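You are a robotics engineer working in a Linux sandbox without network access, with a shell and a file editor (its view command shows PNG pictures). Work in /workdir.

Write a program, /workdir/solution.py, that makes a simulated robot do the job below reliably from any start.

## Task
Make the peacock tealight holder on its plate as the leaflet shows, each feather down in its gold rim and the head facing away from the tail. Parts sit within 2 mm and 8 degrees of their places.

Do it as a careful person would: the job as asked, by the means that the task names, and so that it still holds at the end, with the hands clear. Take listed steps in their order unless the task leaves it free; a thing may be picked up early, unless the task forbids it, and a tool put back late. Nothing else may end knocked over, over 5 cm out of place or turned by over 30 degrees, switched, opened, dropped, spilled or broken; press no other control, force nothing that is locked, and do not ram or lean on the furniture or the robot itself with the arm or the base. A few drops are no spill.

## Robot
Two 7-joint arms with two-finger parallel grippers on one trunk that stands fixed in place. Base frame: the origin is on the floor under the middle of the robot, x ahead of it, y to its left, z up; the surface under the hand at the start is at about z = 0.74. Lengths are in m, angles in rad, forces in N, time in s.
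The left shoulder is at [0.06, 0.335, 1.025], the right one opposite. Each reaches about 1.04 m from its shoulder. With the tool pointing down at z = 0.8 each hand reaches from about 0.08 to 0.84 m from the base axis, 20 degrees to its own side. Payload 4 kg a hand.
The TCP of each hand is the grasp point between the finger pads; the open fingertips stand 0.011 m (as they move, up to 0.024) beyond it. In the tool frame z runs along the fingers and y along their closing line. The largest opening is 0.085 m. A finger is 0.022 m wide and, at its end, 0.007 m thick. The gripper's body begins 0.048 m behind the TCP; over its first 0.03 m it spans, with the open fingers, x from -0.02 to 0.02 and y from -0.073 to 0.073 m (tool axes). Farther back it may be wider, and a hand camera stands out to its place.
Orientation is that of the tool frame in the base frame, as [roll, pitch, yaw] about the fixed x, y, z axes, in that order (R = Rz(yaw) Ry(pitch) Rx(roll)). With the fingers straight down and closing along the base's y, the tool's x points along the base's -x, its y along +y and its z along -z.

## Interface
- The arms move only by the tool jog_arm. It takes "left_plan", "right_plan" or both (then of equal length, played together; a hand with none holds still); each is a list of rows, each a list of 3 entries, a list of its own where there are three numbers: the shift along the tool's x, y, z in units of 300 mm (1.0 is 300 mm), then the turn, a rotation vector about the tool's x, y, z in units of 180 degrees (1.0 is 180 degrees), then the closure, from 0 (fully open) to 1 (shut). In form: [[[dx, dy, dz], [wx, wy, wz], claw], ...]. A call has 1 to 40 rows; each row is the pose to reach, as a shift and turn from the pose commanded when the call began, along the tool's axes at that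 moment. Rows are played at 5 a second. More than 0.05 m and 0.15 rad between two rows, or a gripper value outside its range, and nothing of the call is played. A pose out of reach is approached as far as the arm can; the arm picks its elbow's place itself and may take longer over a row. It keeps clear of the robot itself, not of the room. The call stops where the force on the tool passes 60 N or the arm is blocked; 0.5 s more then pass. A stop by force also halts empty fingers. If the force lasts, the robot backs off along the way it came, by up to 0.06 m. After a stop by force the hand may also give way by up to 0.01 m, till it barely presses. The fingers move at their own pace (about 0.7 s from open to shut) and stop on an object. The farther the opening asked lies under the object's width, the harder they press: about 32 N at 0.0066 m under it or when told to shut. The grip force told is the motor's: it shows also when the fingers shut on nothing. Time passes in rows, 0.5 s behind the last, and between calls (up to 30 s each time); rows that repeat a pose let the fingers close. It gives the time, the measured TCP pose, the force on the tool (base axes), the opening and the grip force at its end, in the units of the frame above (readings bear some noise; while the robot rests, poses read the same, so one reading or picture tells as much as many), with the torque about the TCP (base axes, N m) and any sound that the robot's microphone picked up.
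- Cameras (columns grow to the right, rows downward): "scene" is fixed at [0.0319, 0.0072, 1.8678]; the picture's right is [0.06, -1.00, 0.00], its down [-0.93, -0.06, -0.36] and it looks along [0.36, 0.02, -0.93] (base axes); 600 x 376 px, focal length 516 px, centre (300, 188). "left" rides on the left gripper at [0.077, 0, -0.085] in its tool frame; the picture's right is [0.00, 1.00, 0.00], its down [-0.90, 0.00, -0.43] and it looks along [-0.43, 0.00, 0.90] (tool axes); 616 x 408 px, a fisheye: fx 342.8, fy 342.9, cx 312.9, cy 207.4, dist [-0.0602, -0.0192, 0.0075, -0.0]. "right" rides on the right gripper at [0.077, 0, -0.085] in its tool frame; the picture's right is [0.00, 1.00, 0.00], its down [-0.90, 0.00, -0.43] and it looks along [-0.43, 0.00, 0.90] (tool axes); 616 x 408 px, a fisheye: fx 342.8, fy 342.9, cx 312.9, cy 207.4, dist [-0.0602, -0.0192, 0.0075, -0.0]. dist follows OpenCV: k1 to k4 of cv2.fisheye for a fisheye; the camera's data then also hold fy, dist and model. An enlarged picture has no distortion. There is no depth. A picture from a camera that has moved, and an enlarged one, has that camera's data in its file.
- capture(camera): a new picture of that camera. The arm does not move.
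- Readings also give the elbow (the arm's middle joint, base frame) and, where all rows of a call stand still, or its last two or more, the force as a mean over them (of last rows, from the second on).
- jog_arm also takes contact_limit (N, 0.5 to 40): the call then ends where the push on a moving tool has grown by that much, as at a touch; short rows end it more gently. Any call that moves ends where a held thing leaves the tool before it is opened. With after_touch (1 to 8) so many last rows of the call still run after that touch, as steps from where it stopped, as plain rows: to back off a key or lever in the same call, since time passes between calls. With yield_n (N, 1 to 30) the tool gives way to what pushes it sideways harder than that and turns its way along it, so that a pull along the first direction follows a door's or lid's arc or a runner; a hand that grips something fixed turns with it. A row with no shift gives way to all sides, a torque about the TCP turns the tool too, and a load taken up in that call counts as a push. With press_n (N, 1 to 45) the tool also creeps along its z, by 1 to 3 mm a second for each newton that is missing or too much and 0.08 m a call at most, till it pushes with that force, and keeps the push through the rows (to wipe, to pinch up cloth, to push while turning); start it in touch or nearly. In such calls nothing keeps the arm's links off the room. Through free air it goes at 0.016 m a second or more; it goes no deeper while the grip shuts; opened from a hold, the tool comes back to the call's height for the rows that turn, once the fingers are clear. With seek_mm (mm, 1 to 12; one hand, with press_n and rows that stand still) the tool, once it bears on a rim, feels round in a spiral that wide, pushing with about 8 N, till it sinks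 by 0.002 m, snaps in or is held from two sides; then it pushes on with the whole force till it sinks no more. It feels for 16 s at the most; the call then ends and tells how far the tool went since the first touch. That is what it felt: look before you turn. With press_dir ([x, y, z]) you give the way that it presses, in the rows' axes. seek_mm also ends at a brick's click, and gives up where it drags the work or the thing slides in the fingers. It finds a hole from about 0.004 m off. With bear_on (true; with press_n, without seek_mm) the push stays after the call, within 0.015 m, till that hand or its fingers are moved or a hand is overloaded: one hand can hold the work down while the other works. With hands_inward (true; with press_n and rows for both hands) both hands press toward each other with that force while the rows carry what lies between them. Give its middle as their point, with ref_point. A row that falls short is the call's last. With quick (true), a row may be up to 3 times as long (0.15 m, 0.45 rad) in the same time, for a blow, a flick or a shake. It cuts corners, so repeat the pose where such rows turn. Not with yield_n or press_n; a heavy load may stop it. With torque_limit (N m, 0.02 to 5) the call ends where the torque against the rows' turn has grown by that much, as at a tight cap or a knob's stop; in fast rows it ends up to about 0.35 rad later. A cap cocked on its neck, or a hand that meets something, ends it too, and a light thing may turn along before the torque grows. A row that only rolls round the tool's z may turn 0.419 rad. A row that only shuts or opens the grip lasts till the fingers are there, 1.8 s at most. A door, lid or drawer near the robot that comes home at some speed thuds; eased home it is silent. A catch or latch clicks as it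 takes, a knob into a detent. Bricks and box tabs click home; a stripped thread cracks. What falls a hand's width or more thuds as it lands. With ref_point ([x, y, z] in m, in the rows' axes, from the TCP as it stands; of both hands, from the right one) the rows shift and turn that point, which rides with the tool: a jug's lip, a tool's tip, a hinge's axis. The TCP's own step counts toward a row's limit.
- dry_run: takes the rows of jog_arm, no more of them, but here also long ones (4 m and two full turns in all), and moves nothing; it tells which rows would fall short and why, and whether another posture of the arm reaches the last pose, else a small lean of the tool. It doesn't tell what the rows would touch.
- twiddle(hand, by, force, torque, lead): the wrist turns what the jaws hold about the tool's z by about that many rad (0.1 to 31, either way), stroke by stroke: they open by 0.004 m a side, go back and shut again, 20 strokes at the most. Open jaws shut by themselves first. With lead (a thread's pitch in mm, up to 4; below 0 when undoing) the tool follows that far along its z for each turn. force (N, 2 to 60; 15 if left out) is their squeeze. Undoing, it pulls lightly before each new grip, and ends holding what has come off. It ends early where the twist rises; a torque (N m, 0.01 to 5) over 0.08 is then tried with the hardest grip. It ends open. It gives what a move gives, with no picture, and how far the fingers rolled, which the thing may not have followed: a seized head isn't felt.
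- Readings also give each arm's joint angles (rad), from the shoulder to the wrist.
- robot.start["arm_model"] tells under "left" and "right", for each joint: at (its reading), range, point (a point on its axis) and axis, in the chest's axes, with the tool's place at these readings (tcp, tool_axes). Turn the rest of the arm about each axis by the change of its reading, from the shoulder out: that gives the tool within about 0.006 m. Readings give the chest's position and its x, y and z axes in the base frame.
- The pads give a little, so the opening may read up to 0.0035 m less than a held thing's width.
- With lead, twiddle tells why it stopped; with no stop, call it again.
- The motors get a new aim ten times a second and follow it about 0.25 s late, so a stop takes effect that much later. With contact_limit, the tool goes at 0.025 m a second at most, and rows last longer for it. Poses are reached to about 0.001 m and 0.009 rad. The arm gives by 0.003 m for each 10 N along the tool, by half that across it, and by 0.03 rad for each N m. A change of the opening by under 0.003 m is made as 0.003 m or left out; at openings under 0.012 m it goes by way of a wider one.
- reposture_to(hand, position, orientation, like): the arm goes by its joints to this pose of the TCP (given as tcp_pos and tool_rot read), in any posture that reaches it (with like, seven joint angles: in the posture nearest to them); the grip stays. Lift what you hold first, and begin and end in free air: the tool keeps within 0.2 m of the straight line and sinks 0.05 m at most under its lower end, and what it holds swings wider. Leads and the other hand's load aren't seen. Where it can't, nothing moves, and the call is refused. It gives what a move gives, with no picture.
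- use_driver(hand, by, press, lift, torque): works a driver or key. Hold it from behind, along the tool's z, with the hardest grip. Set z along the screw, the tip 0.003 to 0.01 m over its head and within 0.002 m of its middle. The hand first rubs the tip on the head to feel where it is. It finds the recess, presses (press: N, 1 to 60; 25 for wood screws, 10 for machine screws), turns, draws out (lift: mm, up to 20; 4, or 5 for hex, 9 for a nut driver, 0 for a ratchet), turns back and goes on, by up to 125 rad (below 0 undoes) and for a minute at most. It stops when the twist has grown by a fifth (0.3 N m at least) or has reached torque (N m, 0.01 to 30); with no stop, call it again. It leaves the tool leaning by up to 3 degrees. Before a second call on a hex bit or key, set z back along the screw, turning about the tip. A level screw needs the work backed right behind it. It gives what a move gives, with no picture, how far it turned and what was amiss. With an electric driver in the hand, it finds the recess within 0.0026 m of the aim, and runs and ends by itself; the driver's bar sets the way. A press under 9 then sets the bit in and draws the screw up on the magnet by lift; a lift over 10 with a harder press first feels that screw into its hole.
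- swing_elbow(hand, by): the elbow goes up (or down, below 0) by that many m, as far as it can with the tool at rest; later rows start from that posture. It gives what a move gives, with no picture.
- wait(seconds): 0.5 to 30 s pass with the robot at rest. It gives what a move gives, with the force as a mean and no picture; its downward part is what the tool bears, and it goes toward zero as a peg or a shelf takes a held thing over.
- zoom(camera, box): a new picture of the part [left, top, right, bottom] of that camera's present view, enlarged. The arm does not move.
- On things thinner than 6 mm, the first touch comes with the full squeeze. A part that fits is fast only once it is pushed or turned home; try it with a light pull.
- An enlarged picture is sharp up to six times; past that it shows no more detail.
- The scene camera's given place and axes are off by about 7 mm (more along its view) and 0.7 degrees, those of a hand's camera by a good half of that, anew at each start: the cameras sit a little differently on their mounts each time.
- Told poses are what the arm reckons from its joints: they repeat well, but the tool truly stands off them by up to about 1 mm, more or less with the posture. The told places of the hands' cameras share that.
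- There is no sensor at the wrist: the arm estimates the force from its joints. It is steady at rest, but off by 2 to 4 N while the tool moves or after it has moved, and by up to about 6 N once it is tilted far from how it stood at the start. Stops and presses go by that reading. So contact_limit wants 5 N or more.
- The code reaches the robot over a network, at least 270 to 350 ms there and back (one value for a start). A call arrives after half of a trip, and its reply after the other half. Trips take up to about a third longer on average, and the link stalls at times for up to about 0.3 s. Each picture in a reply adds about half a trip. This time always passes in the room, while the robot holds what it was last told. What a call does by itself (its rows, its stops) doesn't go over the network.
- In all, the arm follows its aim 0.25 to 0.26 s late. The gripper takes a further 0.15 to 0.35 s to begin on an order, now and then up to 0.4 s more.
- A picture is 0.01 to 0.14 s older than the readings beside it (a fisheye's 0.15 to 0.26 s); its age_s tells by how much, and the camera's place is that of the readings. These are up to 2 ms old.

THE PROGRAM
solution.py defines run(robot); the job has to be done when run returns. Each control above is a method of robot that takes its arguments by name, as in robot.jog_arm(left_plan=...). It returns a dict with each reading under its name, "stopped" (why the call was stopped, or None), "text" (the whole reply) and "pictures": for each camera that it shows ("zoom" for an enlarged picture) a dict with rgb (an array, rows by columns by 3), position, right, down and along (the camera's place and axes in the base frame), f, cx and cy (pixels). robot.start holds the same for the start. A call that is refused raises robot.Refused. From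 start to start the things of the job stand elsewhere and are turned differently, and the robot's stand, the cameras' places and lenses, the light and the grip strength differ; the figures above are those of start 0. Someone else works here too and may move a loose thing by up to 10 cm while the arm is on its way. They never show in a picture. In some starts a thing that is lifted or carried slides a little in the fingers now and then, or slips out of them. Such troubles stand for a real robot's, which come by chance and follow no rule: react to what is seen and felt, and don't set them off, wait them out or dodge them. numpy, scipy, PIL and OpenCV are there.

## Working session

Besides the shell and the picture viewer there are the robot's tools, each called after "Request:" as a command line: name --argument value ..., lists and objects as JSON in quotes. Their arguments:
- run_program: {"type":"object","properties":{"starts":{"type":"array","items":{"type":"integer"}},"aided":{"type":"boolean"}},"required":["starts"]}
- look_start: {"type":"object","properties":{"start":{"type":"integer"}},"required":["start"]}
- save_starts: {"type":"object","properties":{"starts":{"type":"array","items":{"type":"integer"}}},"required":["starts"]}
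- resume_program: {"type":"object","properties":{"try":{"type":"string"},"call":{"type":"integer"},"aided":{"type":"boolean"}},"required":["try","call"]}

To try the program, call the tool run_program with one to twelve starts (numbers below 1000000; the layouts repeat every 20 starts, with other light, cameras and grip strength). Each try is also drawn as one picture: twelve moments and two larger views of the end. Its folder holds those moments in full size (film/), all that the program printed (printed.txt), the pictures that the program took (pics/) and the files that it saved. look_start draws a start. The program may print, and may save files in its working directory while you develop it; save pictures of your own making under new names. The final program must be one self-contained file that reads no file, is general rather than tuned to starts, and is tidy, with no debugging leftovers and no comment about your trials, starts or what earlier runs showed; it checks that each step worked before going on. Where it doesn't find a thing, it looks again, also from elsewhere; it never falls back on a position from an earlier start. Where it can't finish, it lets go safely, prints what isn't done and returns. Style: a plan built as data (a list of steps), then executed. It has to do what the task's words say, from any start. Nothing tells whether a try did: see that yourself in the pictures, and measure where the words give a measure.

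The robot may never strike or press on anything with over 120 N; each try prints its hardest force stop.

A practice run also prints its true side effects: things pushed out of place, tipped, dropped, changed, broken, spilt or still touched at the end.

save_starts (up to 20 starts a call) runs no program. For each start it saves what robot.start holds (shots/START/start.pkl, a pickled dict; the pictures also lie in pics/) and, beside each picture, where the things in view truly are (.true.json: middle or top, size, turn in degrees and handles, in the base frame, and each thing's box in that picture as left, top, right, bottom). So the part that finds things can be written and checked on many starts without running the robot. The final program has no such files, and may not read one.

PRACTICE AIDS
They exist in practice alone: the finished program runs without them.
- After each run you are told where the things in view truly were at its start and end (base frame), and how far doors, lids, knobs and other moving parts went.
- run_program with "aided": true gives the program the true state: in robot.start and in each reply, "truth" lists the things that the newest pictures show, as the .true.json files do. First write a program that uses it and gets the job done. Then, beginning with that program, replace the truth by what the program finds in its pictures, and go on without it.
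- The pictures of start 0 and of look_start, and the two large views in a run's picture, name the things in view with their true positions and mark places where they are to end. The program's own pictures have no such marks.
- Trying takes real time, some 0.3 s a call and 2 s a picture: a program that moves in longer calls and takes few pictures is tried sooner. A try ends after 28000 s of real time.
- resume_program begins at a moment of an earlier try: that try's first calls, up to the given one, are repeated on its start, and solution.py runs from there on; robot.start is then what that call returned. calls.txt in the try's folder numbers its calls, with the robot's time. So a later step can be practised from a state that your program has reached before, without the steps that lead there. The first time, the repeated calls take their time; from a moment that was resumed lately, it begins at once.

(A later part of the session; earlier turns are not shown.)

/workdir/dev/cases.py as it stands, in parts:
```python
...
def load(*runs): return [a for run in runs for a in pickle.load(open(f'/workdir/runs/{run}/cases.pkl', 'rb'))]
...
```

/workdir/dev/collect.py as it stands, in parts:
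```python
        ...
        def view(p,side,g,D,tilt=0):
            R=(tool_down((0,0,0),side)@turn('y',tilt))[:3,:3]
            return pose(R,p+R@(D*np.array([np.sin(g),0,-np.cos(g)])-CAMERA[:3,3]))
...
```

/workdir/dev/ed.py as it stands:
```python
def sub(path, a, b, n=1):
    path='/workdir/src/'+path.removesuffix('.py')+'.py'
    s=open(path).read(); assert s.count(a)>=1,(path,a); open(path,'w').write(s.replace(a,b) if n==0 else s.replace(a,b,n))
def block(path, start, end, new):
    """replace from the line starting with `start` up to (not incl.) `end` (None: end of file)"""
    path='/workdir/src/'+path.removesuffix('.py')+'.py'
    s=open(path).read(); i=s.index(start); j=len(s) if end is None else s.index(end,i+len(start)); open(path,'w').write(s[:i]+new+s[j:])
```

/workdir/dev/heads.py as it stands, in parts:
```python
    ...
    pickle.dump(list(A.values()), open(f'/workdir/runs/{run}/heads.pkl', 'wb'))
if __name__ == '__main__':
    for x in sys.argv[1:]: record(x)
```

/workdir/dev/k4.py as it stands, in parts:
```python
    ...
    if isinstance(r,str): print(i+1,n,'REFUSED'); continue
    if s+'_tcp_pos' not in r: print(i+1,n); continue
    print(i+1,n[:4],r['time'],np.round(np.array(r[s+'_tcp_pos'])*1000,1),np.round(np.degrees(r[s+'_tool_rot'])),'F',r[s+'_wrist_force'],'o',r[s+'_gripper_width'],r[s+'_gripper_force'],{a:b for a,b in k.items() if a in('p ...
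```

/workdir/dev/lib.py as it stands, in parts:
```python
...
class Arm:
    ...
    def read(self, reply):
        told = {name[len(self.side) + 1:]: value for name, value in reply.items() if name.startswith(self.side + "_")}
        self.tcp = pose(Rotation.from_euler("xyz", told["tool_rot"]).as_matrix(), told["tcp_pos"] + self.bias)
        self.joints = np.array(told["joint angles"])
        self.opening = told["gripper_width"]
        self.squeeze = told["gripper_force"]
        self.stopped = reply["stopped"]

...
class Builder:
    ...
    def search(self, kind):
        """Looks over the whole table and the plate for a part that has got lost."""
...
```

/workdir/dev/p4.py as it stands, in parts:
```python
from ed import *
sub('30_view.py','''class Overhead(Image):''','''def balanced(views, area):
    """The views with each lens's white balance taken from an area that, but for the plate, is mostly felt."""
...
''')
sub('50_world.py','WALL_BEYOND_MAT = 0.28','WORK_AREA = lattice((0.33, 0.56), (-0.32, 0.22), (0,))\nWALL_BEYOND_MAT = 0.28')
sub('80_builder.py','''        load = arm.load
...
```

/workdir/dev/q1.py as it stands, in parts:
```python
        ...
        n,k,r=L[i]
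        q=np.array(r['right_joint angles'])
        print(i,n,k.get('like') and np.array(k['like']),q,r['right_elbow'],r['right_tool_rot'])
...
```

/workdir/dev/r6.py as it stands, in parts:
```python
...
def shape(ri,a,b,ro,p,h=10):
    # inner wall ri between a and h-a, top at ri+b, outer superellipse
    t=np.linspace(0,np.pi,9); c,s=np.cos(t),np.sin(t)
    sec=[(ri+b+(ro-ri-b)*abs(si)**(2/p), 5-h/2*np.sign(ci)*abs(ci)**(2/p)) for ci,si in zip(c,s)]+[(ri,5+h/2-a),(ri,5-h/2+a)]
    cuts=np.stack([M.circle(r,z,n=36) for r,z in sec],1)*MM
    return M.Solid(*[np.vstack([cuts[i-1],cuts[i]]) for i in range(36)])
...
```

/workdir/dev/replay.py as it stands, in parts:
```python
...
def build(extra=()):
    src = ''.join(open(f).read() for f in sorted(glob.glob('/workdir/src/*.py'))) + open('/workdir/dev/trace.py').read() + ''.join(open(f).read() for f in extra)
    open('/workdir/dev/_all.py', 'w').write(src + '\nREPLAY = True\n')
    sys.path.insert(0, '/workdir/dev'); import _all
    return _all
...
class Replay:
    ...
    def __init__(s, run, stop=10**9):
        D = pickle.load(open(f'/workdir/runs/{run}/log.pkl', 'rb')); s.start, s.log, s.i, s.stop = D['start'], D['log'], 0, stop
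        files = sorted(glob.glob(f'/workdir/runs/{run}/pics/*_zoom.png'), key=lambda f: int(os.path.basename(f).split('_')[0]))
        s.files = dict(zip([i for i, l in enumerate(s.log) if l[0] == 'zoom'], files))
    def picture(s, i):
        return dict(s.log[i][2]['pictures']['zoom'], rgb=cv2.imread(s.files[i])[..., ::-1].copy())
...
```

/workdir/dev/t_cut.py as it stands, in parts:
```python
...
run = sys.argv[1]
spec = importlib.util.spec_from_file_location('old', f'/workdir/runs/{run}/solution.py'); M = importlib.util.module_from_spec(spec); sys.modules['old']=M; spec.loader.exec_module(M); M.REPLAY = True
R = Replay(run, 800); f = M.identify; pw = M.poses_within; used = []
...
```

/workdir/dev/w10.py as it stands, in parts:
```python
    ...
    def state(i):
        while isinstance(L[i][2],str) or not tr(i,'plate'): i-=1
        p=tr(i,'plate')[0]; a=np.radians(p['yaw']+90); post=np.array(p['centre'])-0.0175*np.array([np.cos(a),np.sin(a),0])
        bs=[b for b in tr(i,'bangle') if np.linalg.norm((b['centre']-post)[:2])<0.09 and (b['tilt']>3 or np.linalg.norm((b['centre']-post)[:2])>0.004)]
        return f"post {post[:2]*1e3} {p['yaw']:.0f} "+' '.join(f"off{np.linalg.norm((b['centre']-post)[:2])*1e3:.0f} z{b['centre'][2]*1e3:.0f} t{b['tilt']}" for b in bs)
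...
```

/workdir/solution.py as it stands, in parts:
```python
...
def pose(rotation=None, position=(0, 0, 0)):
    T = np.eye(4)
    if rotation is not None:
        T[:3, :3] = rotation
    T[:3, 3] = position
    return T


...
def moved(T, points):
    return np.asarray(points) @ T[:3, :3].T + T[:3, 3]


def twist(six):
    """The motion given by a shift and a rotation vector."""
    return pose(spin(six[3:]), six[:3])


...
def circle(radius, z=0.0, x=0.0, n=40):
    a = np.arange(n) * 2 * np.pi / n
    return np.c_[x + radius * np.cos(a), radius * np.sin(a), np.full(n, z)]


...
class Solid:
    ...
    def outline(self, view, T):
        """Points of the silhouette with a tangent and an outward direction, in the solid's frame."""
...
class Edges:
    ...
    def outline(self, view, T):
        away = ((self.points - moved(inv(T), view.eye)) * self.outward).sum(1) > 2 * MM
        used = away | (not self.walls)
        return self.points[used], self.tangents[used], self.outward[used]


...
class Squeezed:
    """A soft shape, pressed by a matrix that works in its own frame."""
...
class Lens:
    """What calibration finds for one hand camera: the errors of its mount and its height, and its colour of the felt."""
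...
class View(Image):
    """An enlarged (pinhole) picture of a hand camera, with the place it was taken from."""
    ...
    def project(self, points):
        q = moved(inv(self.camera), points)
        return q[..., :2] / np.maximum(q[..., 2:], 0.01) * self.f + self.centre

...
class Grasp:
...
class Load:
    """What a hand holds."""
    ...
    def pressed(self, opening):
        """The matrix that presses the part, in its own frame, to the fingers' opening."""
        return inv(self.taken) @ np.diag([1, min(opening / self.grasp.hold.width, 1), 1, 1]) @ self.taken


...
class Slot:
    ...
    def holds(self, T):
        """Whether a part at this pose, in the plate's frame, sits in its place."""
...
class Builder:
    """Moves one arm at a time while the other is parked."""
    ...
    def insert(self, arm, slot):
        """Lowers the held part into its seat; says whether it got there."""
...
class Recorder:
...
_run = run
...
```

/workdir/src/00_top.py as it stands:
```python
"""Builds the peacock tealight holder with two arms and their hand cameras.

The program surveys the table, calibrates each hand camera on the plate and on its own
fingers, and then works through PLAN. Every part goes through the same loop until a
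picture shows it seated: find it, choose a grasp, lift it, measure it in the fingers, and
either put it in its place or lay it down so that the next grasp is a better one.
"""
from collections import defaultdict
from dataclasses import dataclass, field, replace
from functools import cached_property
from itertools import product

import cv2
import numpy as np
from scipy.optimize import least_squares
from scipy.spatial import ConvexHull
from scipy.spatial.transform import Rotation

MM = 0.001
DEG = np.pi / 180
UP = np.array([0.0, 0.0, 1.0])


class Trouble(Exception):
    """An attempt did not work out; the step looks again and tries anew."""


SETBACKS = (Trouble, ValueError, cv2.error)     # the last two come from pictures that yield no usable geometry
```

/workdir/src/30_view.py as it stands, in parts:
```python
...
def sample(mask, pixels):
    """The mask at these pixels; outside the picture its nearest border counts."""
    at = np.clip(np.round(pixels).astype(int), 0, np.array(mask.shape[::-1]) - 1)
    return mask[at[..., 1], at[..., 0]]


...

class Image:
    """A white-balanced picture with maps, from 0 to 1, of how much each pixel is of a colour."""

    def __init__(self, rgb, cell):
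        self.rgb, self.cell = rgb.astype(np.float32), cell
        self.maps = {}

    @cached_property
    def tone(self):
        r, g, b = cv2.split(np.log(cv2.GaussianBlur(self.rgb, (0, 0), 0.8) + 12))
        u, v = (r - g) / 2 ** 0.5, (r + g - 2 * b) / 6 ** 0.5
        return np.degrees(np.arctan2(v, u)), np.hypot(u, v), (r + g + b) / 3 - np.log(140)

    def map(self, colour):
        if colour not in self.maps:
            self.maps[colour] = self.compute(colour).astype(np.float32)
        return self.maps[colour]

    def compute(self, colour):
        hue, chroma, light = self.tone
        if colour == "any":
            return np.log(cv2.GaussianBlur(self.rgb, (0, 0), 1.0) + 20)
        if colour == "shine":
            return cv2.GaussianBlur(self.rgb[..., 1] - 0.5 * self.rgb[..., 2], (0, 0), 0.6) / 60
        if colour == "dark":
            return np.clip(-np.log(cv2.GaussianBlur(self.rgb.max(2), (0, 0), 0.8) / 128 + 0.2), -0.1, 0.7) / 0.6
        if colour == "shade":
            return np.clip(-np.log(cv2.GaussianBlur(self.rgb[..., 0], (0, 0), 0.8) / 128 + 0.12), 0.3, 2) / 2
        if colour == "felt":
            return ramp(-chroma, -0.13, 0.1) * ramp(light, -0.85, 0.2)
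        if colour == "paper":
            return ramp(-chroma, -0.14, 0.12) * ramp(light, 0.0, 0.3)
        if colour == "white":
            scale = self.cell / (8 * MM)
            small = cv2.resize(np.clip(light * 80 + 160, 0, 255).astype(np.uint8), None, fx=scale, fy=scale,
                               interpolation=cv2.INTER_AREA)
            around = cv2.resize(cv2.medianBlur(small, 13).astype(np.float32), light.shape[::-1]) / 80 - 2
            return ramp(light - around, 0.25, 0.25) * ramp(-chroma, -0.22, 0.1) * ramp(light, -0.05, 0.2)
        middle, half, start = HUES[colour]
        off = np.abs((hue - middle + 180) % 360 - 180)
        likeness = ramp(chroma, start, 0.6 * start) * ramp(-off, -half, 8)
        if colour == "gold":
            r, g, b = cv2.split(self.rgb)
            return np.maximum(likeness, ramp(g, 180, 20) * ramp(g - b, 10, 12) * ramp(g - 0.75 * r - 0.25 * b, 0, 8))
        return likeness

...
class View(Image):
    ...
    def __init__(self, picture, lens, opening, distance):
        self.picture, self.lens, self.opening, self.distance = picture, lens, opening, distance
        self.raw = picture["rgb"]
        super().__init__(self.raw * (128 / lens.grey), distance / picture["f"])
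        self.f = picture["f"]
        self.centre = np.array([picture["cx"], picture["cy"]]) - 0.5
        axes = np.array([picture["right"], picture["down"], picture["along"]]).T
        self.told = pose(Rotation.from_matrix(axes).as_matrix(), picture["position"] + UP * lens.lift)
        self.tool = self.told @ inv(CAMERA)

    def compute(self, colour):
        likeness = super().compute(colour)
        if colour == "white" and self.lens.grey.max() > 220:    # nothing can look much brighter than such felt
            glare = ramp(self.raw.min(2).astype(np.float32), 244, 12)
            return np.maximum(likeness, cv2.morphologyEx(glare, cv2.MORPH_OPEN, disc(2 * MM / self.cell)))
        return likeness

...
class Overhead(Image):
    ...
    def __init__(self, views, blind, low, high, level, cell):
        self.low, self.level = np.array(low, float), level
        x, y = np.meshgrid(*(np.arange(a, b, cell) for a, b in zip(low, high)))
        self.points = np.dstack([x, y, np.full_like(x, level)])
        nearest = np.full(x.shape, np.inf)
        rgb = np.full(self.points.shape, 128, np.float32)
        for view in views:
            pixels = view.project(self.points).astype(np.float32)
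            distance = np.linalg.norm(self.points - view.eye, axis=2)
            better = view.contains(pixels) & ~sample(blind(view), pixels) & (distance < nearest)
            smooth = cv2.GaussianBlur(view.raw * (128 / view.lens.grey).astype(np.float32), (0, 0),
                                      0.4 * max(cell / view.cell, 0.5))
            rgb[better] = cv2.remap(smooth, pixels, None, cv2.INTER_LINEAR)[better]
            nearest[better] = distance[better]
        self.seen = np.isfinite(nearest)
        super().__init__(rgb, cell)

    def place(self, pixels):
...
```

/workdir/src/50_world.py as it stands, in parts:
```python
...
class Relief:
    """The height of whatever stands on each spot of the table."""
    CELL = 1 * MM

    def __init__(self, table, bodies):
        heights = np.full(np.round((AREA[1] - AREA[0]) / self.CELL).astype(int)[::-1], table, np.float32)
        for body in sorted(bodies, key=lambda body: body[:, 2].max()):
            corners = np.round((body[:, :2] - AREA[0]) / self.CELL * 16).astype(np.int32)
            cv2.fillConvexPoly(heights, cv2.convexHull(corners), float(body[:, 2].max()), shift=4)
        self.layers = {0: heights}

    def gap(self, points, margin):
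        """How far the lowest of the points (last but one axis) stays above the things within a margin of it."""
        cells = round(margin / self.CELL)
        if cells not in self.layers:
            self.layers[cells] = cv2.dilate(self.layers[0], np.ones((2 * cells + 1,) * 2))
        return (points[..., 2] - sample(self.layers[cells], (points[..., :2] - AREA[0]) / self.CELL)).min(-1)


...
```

```bash
cd /workdir && for s in 362 368; do echo == $s; grep -n -E "calibrate|survey|TROUBLE" runs/055_start$s/trace.txt | cut -c1-200 | head; done; echo; grep -h "calibrate" runs/05[1-5]_*/trace.txt | sed -E 's/.*misfit ([0-9.]+).*/\1/' | sort -n | tr '\n' ' '; echo; grep -n -B8 -A3 "has moved" runs/055_start373/trace.txt | cut -c1-220
```

```text
== 362
1:[  20     62] survey plate [496. -24. 763.   0.   0.   0.] mat [499.4 -25.3 751.   -0.   -0.    0.1] leaflet [680.8 -91.  740.    0.   -0.   -4.2] grey [array([169., 157., 131.]), array([153., 133.,
22:[  33    101] calibrate [494.1 -25.6 763.3   0.    0.    0.1] misfit 7.5 mount [-0.4 -2.6 -5.1  4.9  2.2 -4.3] (11.8s)
23:[  53    156] survey plate [492. -24. 763.   0.   0.   0.] mat [492.8 -26.8 751.    0.    0.   -0.2] leaflet [674.1 -89.1 740.    0.    0.   -3.9] grey [array([168., 156., 130.]), array([166., 145.
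46:[  66    210] calibrate [494.1 -24.6 762.9   0.    0.    0. ] misfit 1.5 mount [ 1.5 -1.1  4.2  8.4 -3.9  6.4] 
47:[  83    260] calibrate [494.2 -25.7 763.3   0.    0.    0.1] misfit 1.3 mount [-0.1 -2.6 -5.1  4.5  0.7 -2.2] 
182:[ 360    778] line_up TROUBLE the large blue feather has moved in the fingers
183:[ 360    778] insert TROUBLE the large blue feather has moved in the fingers
184:[ 360    778] attempt TROUBLE the large blue feather has moved in the fingers
== 368
1:[  20     63] survey plate [ 492. -124.  763.    0.    0.   -4.] mat [ 493.3 -128.4  751.    -0.    -0.     0.1] leaflet [699.9 -43.7 740.    0.   -0.   -1.7] grey [array([179., 163., 136.]), array(
29:[  33    101] calibrate [ 494.2 -124.2  764.4    0.     0.     0. ] misfit 3.3 mount [-0.7  1.4  1.4  2.1  6.   5.4] 
30:[  48    160] calibrate [ 496.  -124.3  763.2    0.     0.     0.1] misfit 6.2 mount [-0.1 -4.2  8.9  5.4  7.9  1.1] 
32:[  70    244] survey plate [ 492. -124.  763.    0.    0.    0.] mat [ 494.1 -123.8  751.    -0.    -0.     0.1] leaflet [694.  -42.5 740.    0.   -0.    0.5] grey [array([186., 169., 141.]), array
59:[  83    286] calibrate [ 494.1 -124.4  764.6    0.     0.    -0. ] misfit 3.0 mount [-0.6  1.3  1.2  1.9  5.3  6.8] 
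60:[  98    350] calibrate [ 495.9 -124.4  763.3    0.     0.    -0. ] misfit 2.2 mount [ 0.1 -4.   9.   5.7  6.4  4.6] 
111:[ 210    572] insert TROUBLE the small green feather slipped out of the fingers
112:[ 210    572] attempt TROUBLE the small green feather slipped out of the fingers

1.3 1.3 1.3 1.4 1.4 1.4 1.5 1.5 1.5 1.6 1.6 1.6 1.6 1.6 1.7 1.8 1.8 1.8 1.8 1.9 1.9 1.9 1.9 1.9 1.9 1.9 2.0 2.0 2.1 2.1 2.1 2.1 2.1 2.1 2.2 2.2 2.2 2.2 2.3 2.3 2.3 2.4 2.5 2.5 2.5 2.6 2.7 2.7 2.7 2.7 2.7 2.8 2.9 2.9 3.0 3.0 3.0 3.1 3.2 3.3 3.3 3.5 4.2 5.6 5.8 6.2 7.5 
201-[ 401    839] attempt ==== large blue feather in outer rim 6 True (3.1s)
202-[ 406    846] examine left purple bangle [ 289.8 -196.   758.3] s0.80 n8 -> purple bangle [ 293.6 -198.7  748.5    0.   -16.9   -0.2] s0.88 n1 mid [ 292.1 -198.7  753.3]  
203-[ 406    846] choose_grasp left seat w62 gap4.0 lean10 cost-0.5 [   2.3    1.3   20.  -180.   -10.  -150. ] tool [ 289.9 -197.4  768.4 -171.6    4.7 -150.5] 
204-[ 414    864] measure_load s0.55 d[-0.1 -0.7] yaw0.0 mid [-0.4 -0.7 17.8]  
205-[ 415    866] pick opening 45.6 F 10.4 load [   2.5    1.4   22.6 -180.   -10.  -150. ] 
206-[ 418    871] measure_load s0.50 d[-0.1  0.5] yaw-0.0 mid [-0.4  0.5 17.8]  
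207-[ 418    871] track_plate True s1.00/147 d[-0.2  0.3 -0.   0.   0.   0. ] 
208-[ 420    874] measure_load s0.37 d[ 0.3 -0.1] yaw-0.0 mid [ 0.  -0.1 17.9]  
209:[ 421    876] line_up TROUBLE the purple bangle has moved in the fingers
210:[ 421    876] insert TROUBLE the purple bangle has moved in the fingers
211:[ 421    876] attempt TROUBLE the purple bangle has moved in the fingers
212-[ 428    892] lay_down purple bangle [ 447.7 -271.2  752.5   -0.2    0.1   31.4] s0.80 n2 
213-[ 434    900] examine left purple bangle [ 447.7 -271.2  752.5   -0.2    0.1   31.4] s0.80 n2 -> purple bangle [ 448.3 -271.2  751.3   -0.    -0.    31.3] s0.83 n1 mid [ 448.3 -271.2  755.4]  
214-[ 434    900] choose_grasp right seat w62 gap4.0 lean0 cost-1.8 [  0.    0.   21.3 180.    0.  105. ] tool [ 448.3 -271.2  772.5  180.     0.   136.3] 
--
225-[ 460    954] track_plate True s1.00/303 d[-0.2  0.1 -0.6  0.   0.   0. ] | s1.00/208 d[-0.2 -0.3 -0.9  0.   0.   0.1] GAP 0.5 
226-[ 460    954] inspect purple bangle number 1 on the post: True [-0.7  0.8 -0.   0.  -0.  -0.9] 0.86 0.86 0.85 0.86 0.85 0.50  
227-[ 460    954] attempt ==== purple bangle number 1 on the post True (4.7s)
228-[ 465    961] examine right gold bangle [ 318.7 -380.5  758.3] s0.80 n5 -> gold bangle [ 317.3 -380.6  751.3   -0.    -0.    -0.3] s0.95 n1 mid [ 317.3 -380.6  755.4]  
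229-[ 465    961] choose_grasp right seat w62 gap4.0 lean10 cost1.3 [ -0.8   3.   22.1 180.  -10.  105. ] tool [ 316.5 -377.6  773.3  180.   -10.   104.7] 
230-[ 472    977] measure_load s0.46 d[-0.3 -0.1] yaw0.0 mid [-6.4 -0.1 18.9]  
231-[ 473    980] pick opening 45.6 F 12.0 load [ -0.7   2.7  24.7 180.  -10.  105. ] 
232-[ 475    984] measure_load s0.70 d[-1.7 -0.1] yaw-0.0 mid [-7.8 -0.1 18.6]  
233:[ 476    986] line_up TROUBLE the gold bangle has moved in the fingers
234:[ 476    986] insert TROUBLE the gold bangle has moved in the fingers
235:[ 476    986] attempt TROUBLE the gold bangle has moved in the fingers
236-[ 482   1000] lay_down gold bangle [ 448.2 -270.1  753.7   -0.2   -0.     0.9] s0.80 n2 
237-[ 488   1007] examine right gold bangle [ 448.2 -270.1  753.7   -0.2   -0.     0.9] s0.80 n2 -> gold bangle [ 448.6 -272.2  751.3   -0.     0.     1.5] s0.88 n1 mid [ 448.6 -272.2  755.9]  
238-[ 488   1007] choose_grasp right seat w62 gap4.0 lean0 cost-1.8 [  0.    0.   21.3 180.    0.  105. ] tool [ 448.6 -272.2  772.5 -180.     0.   106.5] 
```

```bash
cd /workdir/dev && cat ../runs/055_start361/pics/043_zoom.json; echo; cat ../runs/055_start361/calls.txt | head -24 | tr '\n' ';'; echo; cat ../src/55_route.py; free -m; dmesg 2>/dev/null | tail -5; python - <<'EOF'
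import cv2, numpy as np
fs=['030','032','035','037','040','042','043','008']
ims=[cv2.resize(cv2.imread(f'/workdir/runs/055_start361/pics/{f}_zoom.png'),(400,400),interpolation=cv2.INTER_AREA) for f in fs]
cv2.imwrite('/tmp/o.png',np.vstack([np.hstack(ims[:4]),np.hstack(ims[4:])]))
EOF
```

```text
{"position": [0.4484, -0.2681, 1.023], "right": [-0.9104, 0.4137, -0.0018], "down": [0.3729, 0.8225, 0.4295], "along": [0.1791, 0.3904, -0.9031], "f": 315.6, "cx": 308.7, "cy": 239.2, "age_s": 0.239}
1 1.1 s jog_arm;2 2.4 s jog_arm;3 5.3 s reposture_to;4 8.2 s reposture_to;5 10.7 s reposture_to;6 11.1 s zoom;7 13.9 s reposture_to;8 14.3 s zoom;9 17.1 s reposture_to;10 17.5 s zoom;11 20.4 s reposture_to;12 20.7 s zoom;13 25.7 s reposture_to;14 40.9 s reposture_to;15 41.2 s zoom;16 44.1 s reposture_to;17 44.4 s zoom;18 61.9 s reposture_to;19 62.2 s zoom;20 65.1 s reposture_to;21 65.5 s zoom;22 73.9 s reposture_to;23 74.3 s zoom;24 76.7 s reposture_to;
# ---------------------------------------------------------------- ways through the air

NEAR, WIDE, FAR = 1 * MM, 7 * MM, 18 * MM       # margins for the fingers, the rest of the hand, and travel
HEADROOM = 15 * MM


def legs(chain, start, goal, depth=0):
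    """Splits a move by the joints till it keeps near the straight line; gives its stops and the poses passed."""
    count = int(np.abs(goal - start).max() / 0.04) + 5
    passed = np.array([chain.forward(joints)[0] for joints in np.linspace(start, goal, count)])
    ends = passed[[0, -1], :3, 3]
    strays = np.linalg.norm(passed[:, :3, 3] - np.linspace(*ends, count), axis=1).max() > 0.14
    if not strays and passed[:, 2, 3].min() > ends[:, 2].min() - 0.015:
        return [goal], passed
    middle = chain.converge((start + goal) / 2, pose(passed[count // 2, :3, :3], ends.mean(0)))
    if depth > 2 or middle is None or not chain.allows(middle, -0.03):
        return None
    halves = [legs(chain, start, middle, depth + 1), legs(chain, middle, goal, depth + 1)]
    return None if None in halves else (halves[0][0] + halves[1][0], np.concatenate([halves[0][1], halves[1][1]]))


def swept(poses, points):
    return np.einsum("nij,pj->npi", poses[:, :3, :3], points) + poses[:, None, :3, 3]


def exits(arm, T, joints, relief):
    """Poses in free air that lie a straight glide from T, each with its distance and posture."""
    points, found = arm.extent(), []
    home = unit((arm.chain.shoulder - T[:3, 3]) * (1, 1, 0))
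    least = min(relief.gap(moved(T, points), WIDE), 5 * MM) - 1 * MM
    room = min(arm.chain.room(joints), 0) - 0.025
    ways = np.roll(unit(np.array([UP, UP + home, UP + (1, 0, 0), UP - home, 0.3 * UP + home])), -arm.snags, 0)
    for distance in (0.0, 0.02, 0.045, 0.08, 0.13, 0.2, 0.29):
        for way in ways:
            glide = np.array([pose(None, way * part) @ T for part in np.linspace(0, distance, int(distance / 0.01) + 1)])
            if relief.gap(moved(glide[-1], points), FAR) < HEADROOM or relief.gap(swept(glide, points), WIDE).min() < least:
                continue
            posture = arm.chain.converge(joints, glide[-1]) if distance else joints
            if not distance or posture is not None and arm.chain.allows(posture, room) and np.abs(posture - joints).max() < 1.3:
                found.append((distance, glide[-1], posture))
                break
    return found


def route(arm, goal, relief):
    """The lowest clear way to a pose: a list of poses, each with its posture, or with None for a glide."""
    posture = arm.chain.solve(goal)
    if posture is None:
        raise Trouble(f"a pose is out of the {arm.side} arm's reach")
    pairs = product(exits(arm, arm.aim, arm.joints, relief), exits(arm, goal, posture, relief))
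    for (rise, start, first), (fall, end, last) in sorted(pairs, key=lambda pair: pair[0][0] + pair[1][0]):
        way = legs(arm.chain, first, last)
        if way and relief.gap(swept(way[1], arm.extent()), FAR).min() > HEADROOM - 5 * MM:
            hops = [(arm.chain.forward(joints)[0], joints) for joints in way[0][:-1]] + [(end, last)]
            return [(start, None)] * (rise > 0) + hops + [(goal, None)] * (fall > 0)
    raise Trouble(f"no clear way was found for the {arm.side} arm")


def swings(step):
    """Turns about the vertical, the smallest first."""
    return np.array(sorted(range(step - 180, 181, step), key=abs)) * DEG


def handiest(arm, options):
    """Of lists of poses, the first in reach without a long turn of the wrist, else the first in reach, else None."""
    fallback = None
    for poses in options:
        if all(map(arm.chain.reaches, poses)):
            if abs(arm.chain.solve(poses[0])[6] - arm.joints[6]) < 2.2:
                return poses
            fallback = fallback or poses
    return fallback


def viewpoint(point, side, tilt, slant, distance):
    """The tool's pose from which its camera sees the point, slanting off the tool's axis toward its x and y."""
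    rotation = (tool_down((0, 0, 0), side) @ turn("y", tilt))[:3, :3]
    return pose(rotation, point + rotation @ (distance * unit(np.r_[slant, -1.0]) - CAMERA[:3, 3]))


def viewpoints(arm, point, slants, distance, relief, side=None, tilts=(0.0, 0.3, -0.3, 0.6, -0.6)):
    """One clear pose for each slant, with the camera as near as may be to a side (or to where it is); else None."""
    points, wanted = arm.extent(), heading(arm.aim[:3, 0]) if side is None else side
    for tilt in tilts:
        options = ([viewpoint(point, wanted + swing, tilt, slant, distance) for slant in slants] for swing in swings(30))
        options = (poses for poses in options if all(relief.gap(moved(T, points), FAR) > HEADROOM for T in poses))
        poses = handiest(arm, options) if side is None else next(filter(None, (handiest(arm, [o]) for o in options)), None)
        if poses:
            return poses
    return None


               total        used        free      shared  buff/cache   available
Mem:            3984         367        3647          13         188        3617
Swap:              0           0           0
```

Request:
save_starts --starts '[361]'

```text
shots/361: start.pkl, pics/000_scene.true.json, pics/000_right.true.json, pics/000_left.true.json
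```

View /tmp/o.png

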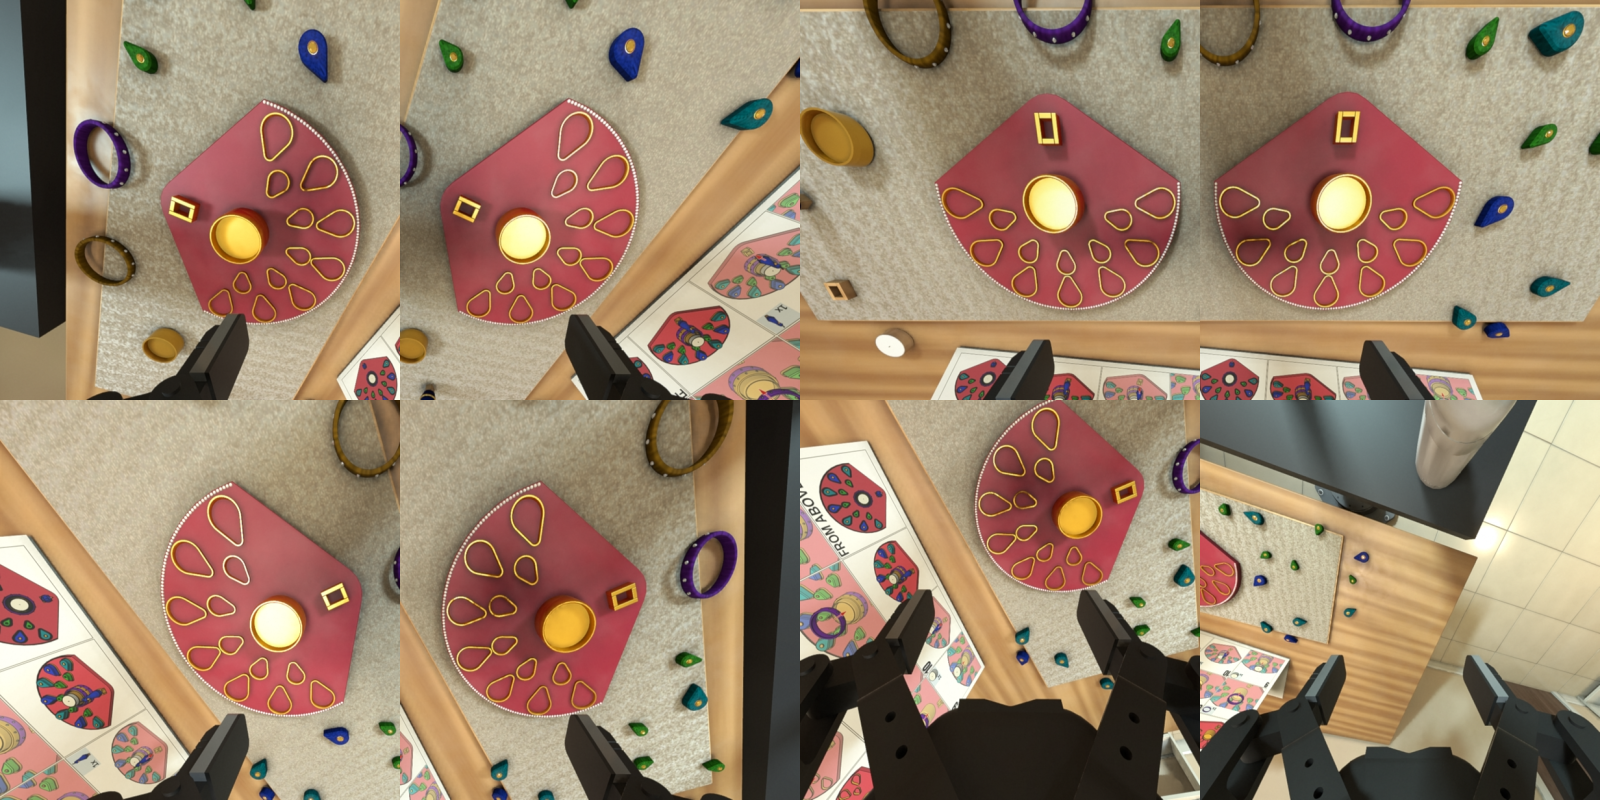

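```bash
cd /workdir/dev && cat > t_crash.py <<'EOF'
"""replays a try's pictures through a stand-in robot with perfect kinematics"""
import sys, glob, json, pickle, cv2, numpy as np, faulthandler, resource, time, importlib.util
faulthandler.enable()
run, shot = sys.argv[1], sys.argv[2]
spec = importlib.util.spec_from_file_location('old', f'/workdir/runs/{run}/solution.py'); M = importlib.util.module_from_spec(spec); sys.modules['old']=M; spec.loader.exec_module(M); M.REPLAY = True
class End(BaseException): pass
class Fake:
    class Refused(Exception): pass
    def __init__(s):
        s.start = pickle.load(open(f'/workdir/shots/{shot}/start.pkl', 'rb')); s.state = dict(s.start); s.state['pictures'] = {}; s.state['stopped'] = None
        s.files = sorted(glob.glob(f'/workdir/runs/{run}/pics/*_zoom.png')); s.n = 0
    def tell(s, name): s.n += 1; print(s.n, name, 'cpu %.1f' % time.process_time(), 'rss', resource.getrusage(0).ru_maxrss // 1024, flush=True); return dict(s.state)
    def reposture_to(s, hand, position, orientation, like):
        s.state.update({hand+'_tcp_pos': position, hand+'_tool_rot': orientation, hand+'_joint angles': like}); return s.tell('reposture')
    def jog_arm(s, **k):
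        for hand in ('left', 'right'):
            if hand+'_plan' in k:
                r = k[hand+'_plan'][-1]; T = M.pose(M.Rotation.from_euler('xyz', s.state[hand+'_tool_rot']).as_matrix(), s.state[hand+'_tcp_pos']) @ M.twist(np.r_[np.array(r[0])*0.3, np.array(r[1])*np.pi])
                s.state.update({hand+'_tcp_pos': T[:3,3].tolist(), hand+'_tool_rot': M.Rotation.from_matrix(T[:3,:3]).as_euler('xyz').tolist()})
        return s.tell('jog')
    def zoom(s, camera, box):
        if not s.files: raise End
        f = s.files.pop(0); p = json.load(open(f[:-3]+'json')); p = {k: np.array(v) if isinstance(v, list) else v for k, v in p.items()}; p['rgb'] = cv2.imread(f)[..., ::-1].copy()
        return dict(s.tell('zoom'), pictures={'zoom': p})
try: M._run(Fake())
except End: print('pictures used up')
print('\n'.join(l[:200] for l in M.LINES if 'calib' in l or 'TROUB' in l))
EOF
timeout 300 python t_crash.py 055_start361 361 2>&1 | tail -16; echo rc $?
```

```text
24 reposture cpu 5.9 rss 346
25 zoom cpu 6.0 rss 346
26 reposture cpu 6.0 rss 350
27 zoom cpu 6.0 rss 350
28 reposture cpu 6.1 rss 355
29 zoom cpu 6.1 rss 355
30 reposture cpu 6.2 rss 363
31 zoom cpu 6.2 rss 363
32 reposture cpu 6.3 rss 363
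33 zoom cpu 6.3 rss 363
34 zoom cpu 6.3 rss 363
35 reposture cpu 6.8 rss 410
36 reposture cpu 6.9 rss 410
37 reposture cpu 6.9 rss 410
pictures used up
[   0      0] calibrate [ 395.  -175.4  763.8    0.     0.     0.1] misfit 2.9 mount [-3.   1.4 -0.7  5.4 -3.  -2.5] 
rc 0
```

```bash
cd /workdir/dev && cp -r ../src /tmp/src_055 && cat > e.py <<'EOF'
from ed import *
sub('00_top.py', "from functools import cached_property\n", "from functools import cached_property, lru_cache\n")
block('30_view.py', 'class Image:', '    def compute(self, colour):\n        hue', '''class Image:
    """A white-balanced picture with maps, from 0 to 1, of how much each pixel is of a colour; only the latest are kept."""

    def __init__(self, raw, gain, cell):
        self.raw, self.gain, self.cell = raw, np.float32(gain), cell

    @property
    @lru_cache(2)
    def rgb(self):
        return self.raw * self.gain

    @property
    @lru_cache(2)
    def tone(self):
        r, g, b = cv2.split(np.log(cv2.GaussianBlur(self.rgb, (0, 0), 0.8) + 12))
        u, v = (r - g) / 2 ** 0.5, (r + g - 2 * b) / 6 ** 0.5
        return np.degrees(np.arctan2(v, u)), np.hypot(u, v), (r + g + b) / 3 - np.log(140)

    @lru_cache(12)
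    def map(self, colour):
        return self.compute(colour).astype(np.float32)

''')
sub('30_view.py', """        self.raw = picture["rgb"]
        super().__init__(self.raw * (128 / lens.grey), distance / picture["f"])
""", """        super().__init__(picture["rgb"], 128 / lens.grey, distance / picture["f"])
""")
sub('30_view.py', """            smooth = cv2.GaussianBlur(view.raw * (128 / view.lens.grey).astype(np.float32), (0, 0),
                                      0.4 * max(cell / view.cell, 0.5))
""", """            smooth = cv2.GaussianBlur(view.rgb, (0, 0), 0.4 * max(cell / view.cell, 0.5))
""")
sub('30_view.py', "        super().__init__(rgb, cell)\n", "        super().__init__(rgb, 1.0, cell)\n")
sub('50_world.py', """    CELL = 1 * MM
""", """    CELL, STEP = 1 * MM, 0.04 * MM
""")
sub('50_world.py', "[::-1], table, np.float32)", "[::-1], round(table / self.STEP), np.uint16)")
sub('50_world.py', "float(body[:, 2].max()), shift=4)", "round(body[:, 2].max() / self.STEP), shift=4)")
sub('50_world.py', "(points[..., 2] - sample(self.layers[cells]", "(points[..., 2] - self.STEP * sample(self.layers[cells]")
EOF
cat ed.py; PYTHONPATH=$PYTHONPATH:. python e.py; sed -n 32,62p ../src/30_view.py; time timeout 400 python t_mem.py 055_start363 700 new
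```

```text
def sub(path, a, b, n=1):
    path='/workdir/src/'+path.removesuffix('.py')+'.py'
    s=open(path).read(); assert s.count(a)>=1,(path,a); open(path,'w').write(s.replace(a,b) if n==0 else s.replace(a,b,n))
def block(path, start, end, new):
    """replace from the line starting with `start` up to (not incl.) `end` (None: end of file)"""
    path='/workdir/src/'+path.removesuffix('.py')+'.py'
    s=open(path).read(); i=s.index(start); j=len(s) if end is None else s.index(end,i+len(start)); open(path,'w').write(s[:i]+new+s[j:])
    lift: float = 0.0


class Image:
    """A white-balanced picture with maps, from 0 to 1, of how much each pixel is of a colour; only the latest are kept."""

    def __init__(self, raw, gain, cell):
        self.raw, self.gain, self.cell = raw, np.float32(gain), cell

    @property
    @lru_cache(2)
    def rgb(self):
        return self.raw * self.gain

    @property
    @lru_cache(2)
    def tone(self):
        r, g, b = cv2.split(np.log(cv2.GaussianBlur(self.rgb, (0, 0), 0.8) + 12))
        u, v = (r - g) / 2 ** 0.5, (r + g - 2 * b) / 6 ** 0.5
        return np.degrees(np.arctan2(v, u)), np.hypot(u, v), (r + g + b) / 3 - np.log(140)

    @lru_cache(12)
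    def map(self, colour):
        return self.compute(colour).astype(np.float32)

    def compute(self, colour):
        hue, chroma, light = self.tone
        if colour == "any":
            return np.log(cv2.GaussianBlur(self.rgb, (0, 0), 1.0) + 20)
        if colour == "shine":
            return cv2.GaussianBlur(self.rgb[..., 1] - 0.5 * self.rgb[..., 2], (0, 0), 0.6) / 60
after import 94
log loaded 97
4 now 100 peak 113
21 now 184 peak 207
100 now 198 peak 227
101 now 198 peak 227
small green feather in inner rim 3: the small green feather is no longer where it was
200 now 215 peak 227
301 now 194 peak 227
large teal feather in outer rim 7: no grasp was found for the large teal feather
diverged at 389: jog_arm for zoom
peak 227
real	0m38.131s
user	0m37.951s
sys	0m0.289s
```

```bash
cd /workdir && grep -l -E "calibrate.*misfit ([4-9]\.|[1-9][0-9])" runs/05[1-5]_*/trace.txt; python - <<'EOF'
import glob,re
for f in sorted(glob.glob('/workdir/runs/05[45]_*/trace.txt')):
    L=open(f).read().split('\n'); ring=False; out=[]
    for l in L:
        if 'choose_grasp' in l: 
            ring=' w62 ' in l and 'seat' in l
            if ring: out.append('| '+re.search(r'lean\d+',l).group())
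        if ring and 'measure_load' in l: out.append(re.search(r's(\d\.\d\d) d\[ *(\S+)',l).expand(r'\1/\2'))
    print(f.split('/')[3][4:],' '.join(out))
EOF
```

```text
runs/051_start349/trace.txt
runs/055_start360/trace.txt
runs/055_start362/trace.txt
runs/055_start368/trace.txt
runs/055_start376/trace.txt
start194 | lean10 0.81/0.2 0.87/0.1 0.91/0.1 | lean0 0.90/0.2 0.88/0.1 0.83/0.1 | lean0 0.62/-0.2 0.70/0.7 0.68/0.7
start313 | lean10 0.75/0.8 0.75/-0.1 0.80/-0.1 | lean10 0.62/0.2 0.61/0.2 0.62/0.4 0.58/0.2 | lean0 0.81/-0. 0.81/0. 0.81/-0.
start316 | lean20 0.56/0.3 0.65/0.1 0.62/0.1 0.61/0.1 | lean0 0.92/0.1 0.96/0. 0.92/0. | lean0 0.78/0.2 0.93/0.2 0.90/0.2 0.91/0.2
start329 | lean10 0.62/-0. 0.51/0.2 0.54/0.2 0.54/0.2 | lean10 0.64/-0.7 0.67/0. 0.70/-0.1 | lean0 0.52/0.6 0.88/0.5 0.82/0.5 0.82/0.5 0.82/0.5
start347 | lean0 0.89/-0.4 0.79/-0. 0.82/-0. | lean0 0.83/-0.2 0.86/0. 0.83/-0. | lean0 0.77/0. 0.80/0. 0.77/0.
start350 | lean0 0.93/0.1 0.90/-0.1 0.90/-0.1 0.91/-0.1 0.90/-0.1 | lean0 0.69/-0.1 0.69/0.1 0.68/0.1 | lean0 0.89/-0.4 0.93/0.2 0.92/0.2 0.92/0.2
start360 | lean0 0.82/0.3 0.90/0.1 0.89/0. | lean0 0.81/0.4 0.86/0. 0.75/-0.1 0.70/-0.1 | lean0 0.89/-0. 0.79/0. 0.78/0. 0.80/0.1 0.79/0.1 0.80/0.1
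start362 | lean0 0.72/-0.5 0.76/0. 0.75/0. | lean0 0.70/-0.2 0.66/-0. 0.65/-0.1 0.67/-0.1 0.63/-0. | lean0 0.69/-0.1 0.72/0. 0.69/0.
start363 | lean0 0.94/0.3 0.96/-0. 0.95/-0.1 | lean0 0.95/-0. 0.95/0. 0.96/-0. | lean0 0.75/-0. 0.67/0. 0.67/-0. 0.66/-0.
start364 | lean0 0.74/-0.4 0.78/-0. 0.75/-0.1 | lean0 0.77/0.5 0.89/0. 0.85/-0.1 | lean0 0.66/0.3 0.67/0. 0.68/0. 0.66/0.
start365 | lean10 0.84/0.2 0.84/0. 0.84/0. 0.87/0. 0.88/0. | lean0 0.92/-0.1 0.97/-0. 0.97/-0. 0.95/-0. 0.95/-0. 0.96/-0. | lean0 0.69/0.2 0.67/0. 0.65/0.1 0.67/0.1
start366 | lean0 0.79/0.1 0.90/0.1 0.92/0.1 | lean10 0.68/0.2 0.74/0.2 0.67/-0.1 0.66/-0. 0.68/-0. | lean0 0.78/-0. 0.86/0. 0.87/0.
start367 | lean0 0.68/-0.1 0.74/-0. 0.71/-0. 0.69/-0. | lean0 0.75/-0.1 0.70/0. 0.71/0.1 | lean0 0.97/-0.1 0.98/0. 0.97/0. 0.97/0.
start368 | lean0 0.94/-0.3 0.97/0. 0.97/-0. 0.96/-0. 0.97/-0. 0.96/-0. | lean0 0.77/-0.3 0.67/-0. 0.62/0. 0.62/-0. | lean10 0.79/-0.2 0.78/0.1 0.80/0. 0.79/0.
start369 | lean0 0.54/0.2 0.55/0.3 0.53/0.2 0.55/0.3 0.54/0.3 | lean10 0.61/-0.6 0.62/0.1 0.65/0. | lean0 0.66/0.1 0.67/-0. 0.64/-0. 0.64/0.
start373 | lean10 0.55/-0.1 0.50/-0.1 0.37/0.3 | lean0 0.93/-0.4 0.93/-0. 0.92/-0. 0.92/-0. | lean10 0.46/-0.3 0.70/-1.7 | lean0 0.68/-0. 0.77/-0. 0.74/-0.1 | lean0 0.91/-0.4 0.91/-0. 0.90/-0. 0.91/0. 0.87/0.
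start376 | lean20 0.60/1. 0.60/0. 0.61/-0. 0.63/0. | lean0 0.85/-0.1 0.84/-0. 0.81/-0.1 0.83/-0. 0.79/-0.1 | lean0 0.70/0.4 0.73/0. 0.73/0.
```

```bash
cd /workdir/dev && cat > t_ringfit.py <<'EOF'
"""collects measure_load cases for rings"""
import sys, importlib.util, pickle; sys.path.insert(0,'/workdir/dev')
from replay import *
run = sys.argv[1]
spec = importlib.util.spec_from_file_location('old', f'/workdir/runs/{run}/solution.py'); M = importlib.util.module_from_spec(spec); sys.modules['old']=M; spec.loader.exec_module(M); M.REPLAY = True
R = Replay(run, 900); f = M.measure_load; out = []; cal = []
def vd(v): return (v.picture, v.lens.mount.copy(), v.lens.grey.copy(), v.lens.lift, v.opening, v.distance)
def g(load, view, sunk_to=0.0, search=False):
    r = f(load, view, sunk_to, search)
    if load.kind.is_ring:
        ts = R.log[R.i-1][2].get('truth') or []; ts = ts['things'] if isinstance(ts, dict) else ts
        out.append(dict(run=run, call=R.i, kind=load.kind.name, taken=load.taken.copy(), view=vd(view), search=search, pose=r.pose, support=r.support, truth=ts))
    return r
M.measure_load = g
c = M.calibrate
def c2(lens, pv, fv, plate):
    cal.append(([vd(v) for v in pv], vd(fv), plate.copy())); return c(lens, pv, fv, plate)
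M.calibrate = c2
at = M.Builder.attempt
def a2(b, slot):
    if slot.kind is M.CUP or len(sys.argv) > 2: raise End
    return at(b, slot)
M.Builder.attempt = a2
try: M._run(M.Recorder(R))
except End as e: pass
if out: pickle.dump(out, open(f'/tmp/ring_{run}.pkl', 'wb'))
pickle.dump(cal, open(f'/tmp/cal_{run}.pkl', 'wb'))
EOF
echo 055_start373 055_start369 054_start329 054_start316 054_start313 054_start194 | tr ' ' '\n' | timeout 400 xargs -P 2 -n 1 python t_ringfit.py >/dev/null; for r in 051_start349 055_start360 055_start362 055_start368 055_start376; do echo $r cal; done | timeout 150 xargs -P 2 -n 2 python t_ringfit.py > /dev/null; ls /tmp/ring_* /tmp/cal_*
cat > t_ringview.py <<'EOF'
from replay import *
A = build()
def view_of(d):
    l = A.Lens(d[1], d[2], d[3]); return A.View(d[0], l, d[4], d[5])
def load_of(c):
    k = A.PURPLE_BANGLE if 'purple' in c['kind'] else A.GOLD_BANGLE
    return A.Load(k, A.Grasp(k.holds[0], None, None, 0, 0, True), c['taken'], c['taken'])
if __name__ == '__main__':
    ims = []
    for run, idx in (('055_start373', (1, 2, 7)), ('055_start369', (1,)), ('054_start329', (1,)), ('054_start316', (5,))):
        C = pickle.load(open(f'/tmp/ring_{run}.pkl', 'rb'))
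        for i in idx:
            c = C[i]; v = view_of(c['view']); L = load_of(c); T = v.tool @ c['pose']
            im = cv2.resize(v.raw[..., ::-1], None, fx=2, fy=2, interpolation=cv2.INTER_CUBIC)
            pts = A.Squeezed(L.kind.shape, L.pressed(v.opening)).outline(v, T)[0]
            for p in v.project(A.moved(T, pts)): cv2.circle(im, (int(2*p[0]+1), int(2*p[1]+1)), 1, (0,255,0), -1)
            h, w = im.shape[:2]; im = cv2.resize(im[h//7:-h//7, w//7:-w//7], (560, 560), interpolation=cv2.INTER_AREA); cv2.putText(im, f"{run} {c['call']} {c['support']:.2f}", (4,16), 0, 0.6, (0,255,255), 1); ims.append(im)
    cv2.imwrite('/tmp/o.png', np.vstack([np.hstack(ims[:3]), np.hstack(ims[3:])]))
EOF
python t_ringview.py
```

```text
/tmp/cal_051_start349.pkl
/tmp/cal_054_start194.pkl
/tmp/cal_054_start313.pkl
/tmp/cal_054_start316.pkl
/tmp/cal_054_start329.pkl
/tmp/cal_055_start360.pkl
/tmp/cal_055_start362.pkl
/tmp/cal_055_start368.pkl
/tmp/cal_055_start369.pkl
/tmp/cal_055_start373.pkl
/tmp/cal_055_start376.pkl
/tmp/ring_054_start194.pkl
/tmp/ring_054_start313.pkl
/tmp/ring_054_start316.pkl
/tmp/ring_054_start329.pkl
/tmp/ring_055_start369.pkl
/tmp/ring_055_start373.pkl
```

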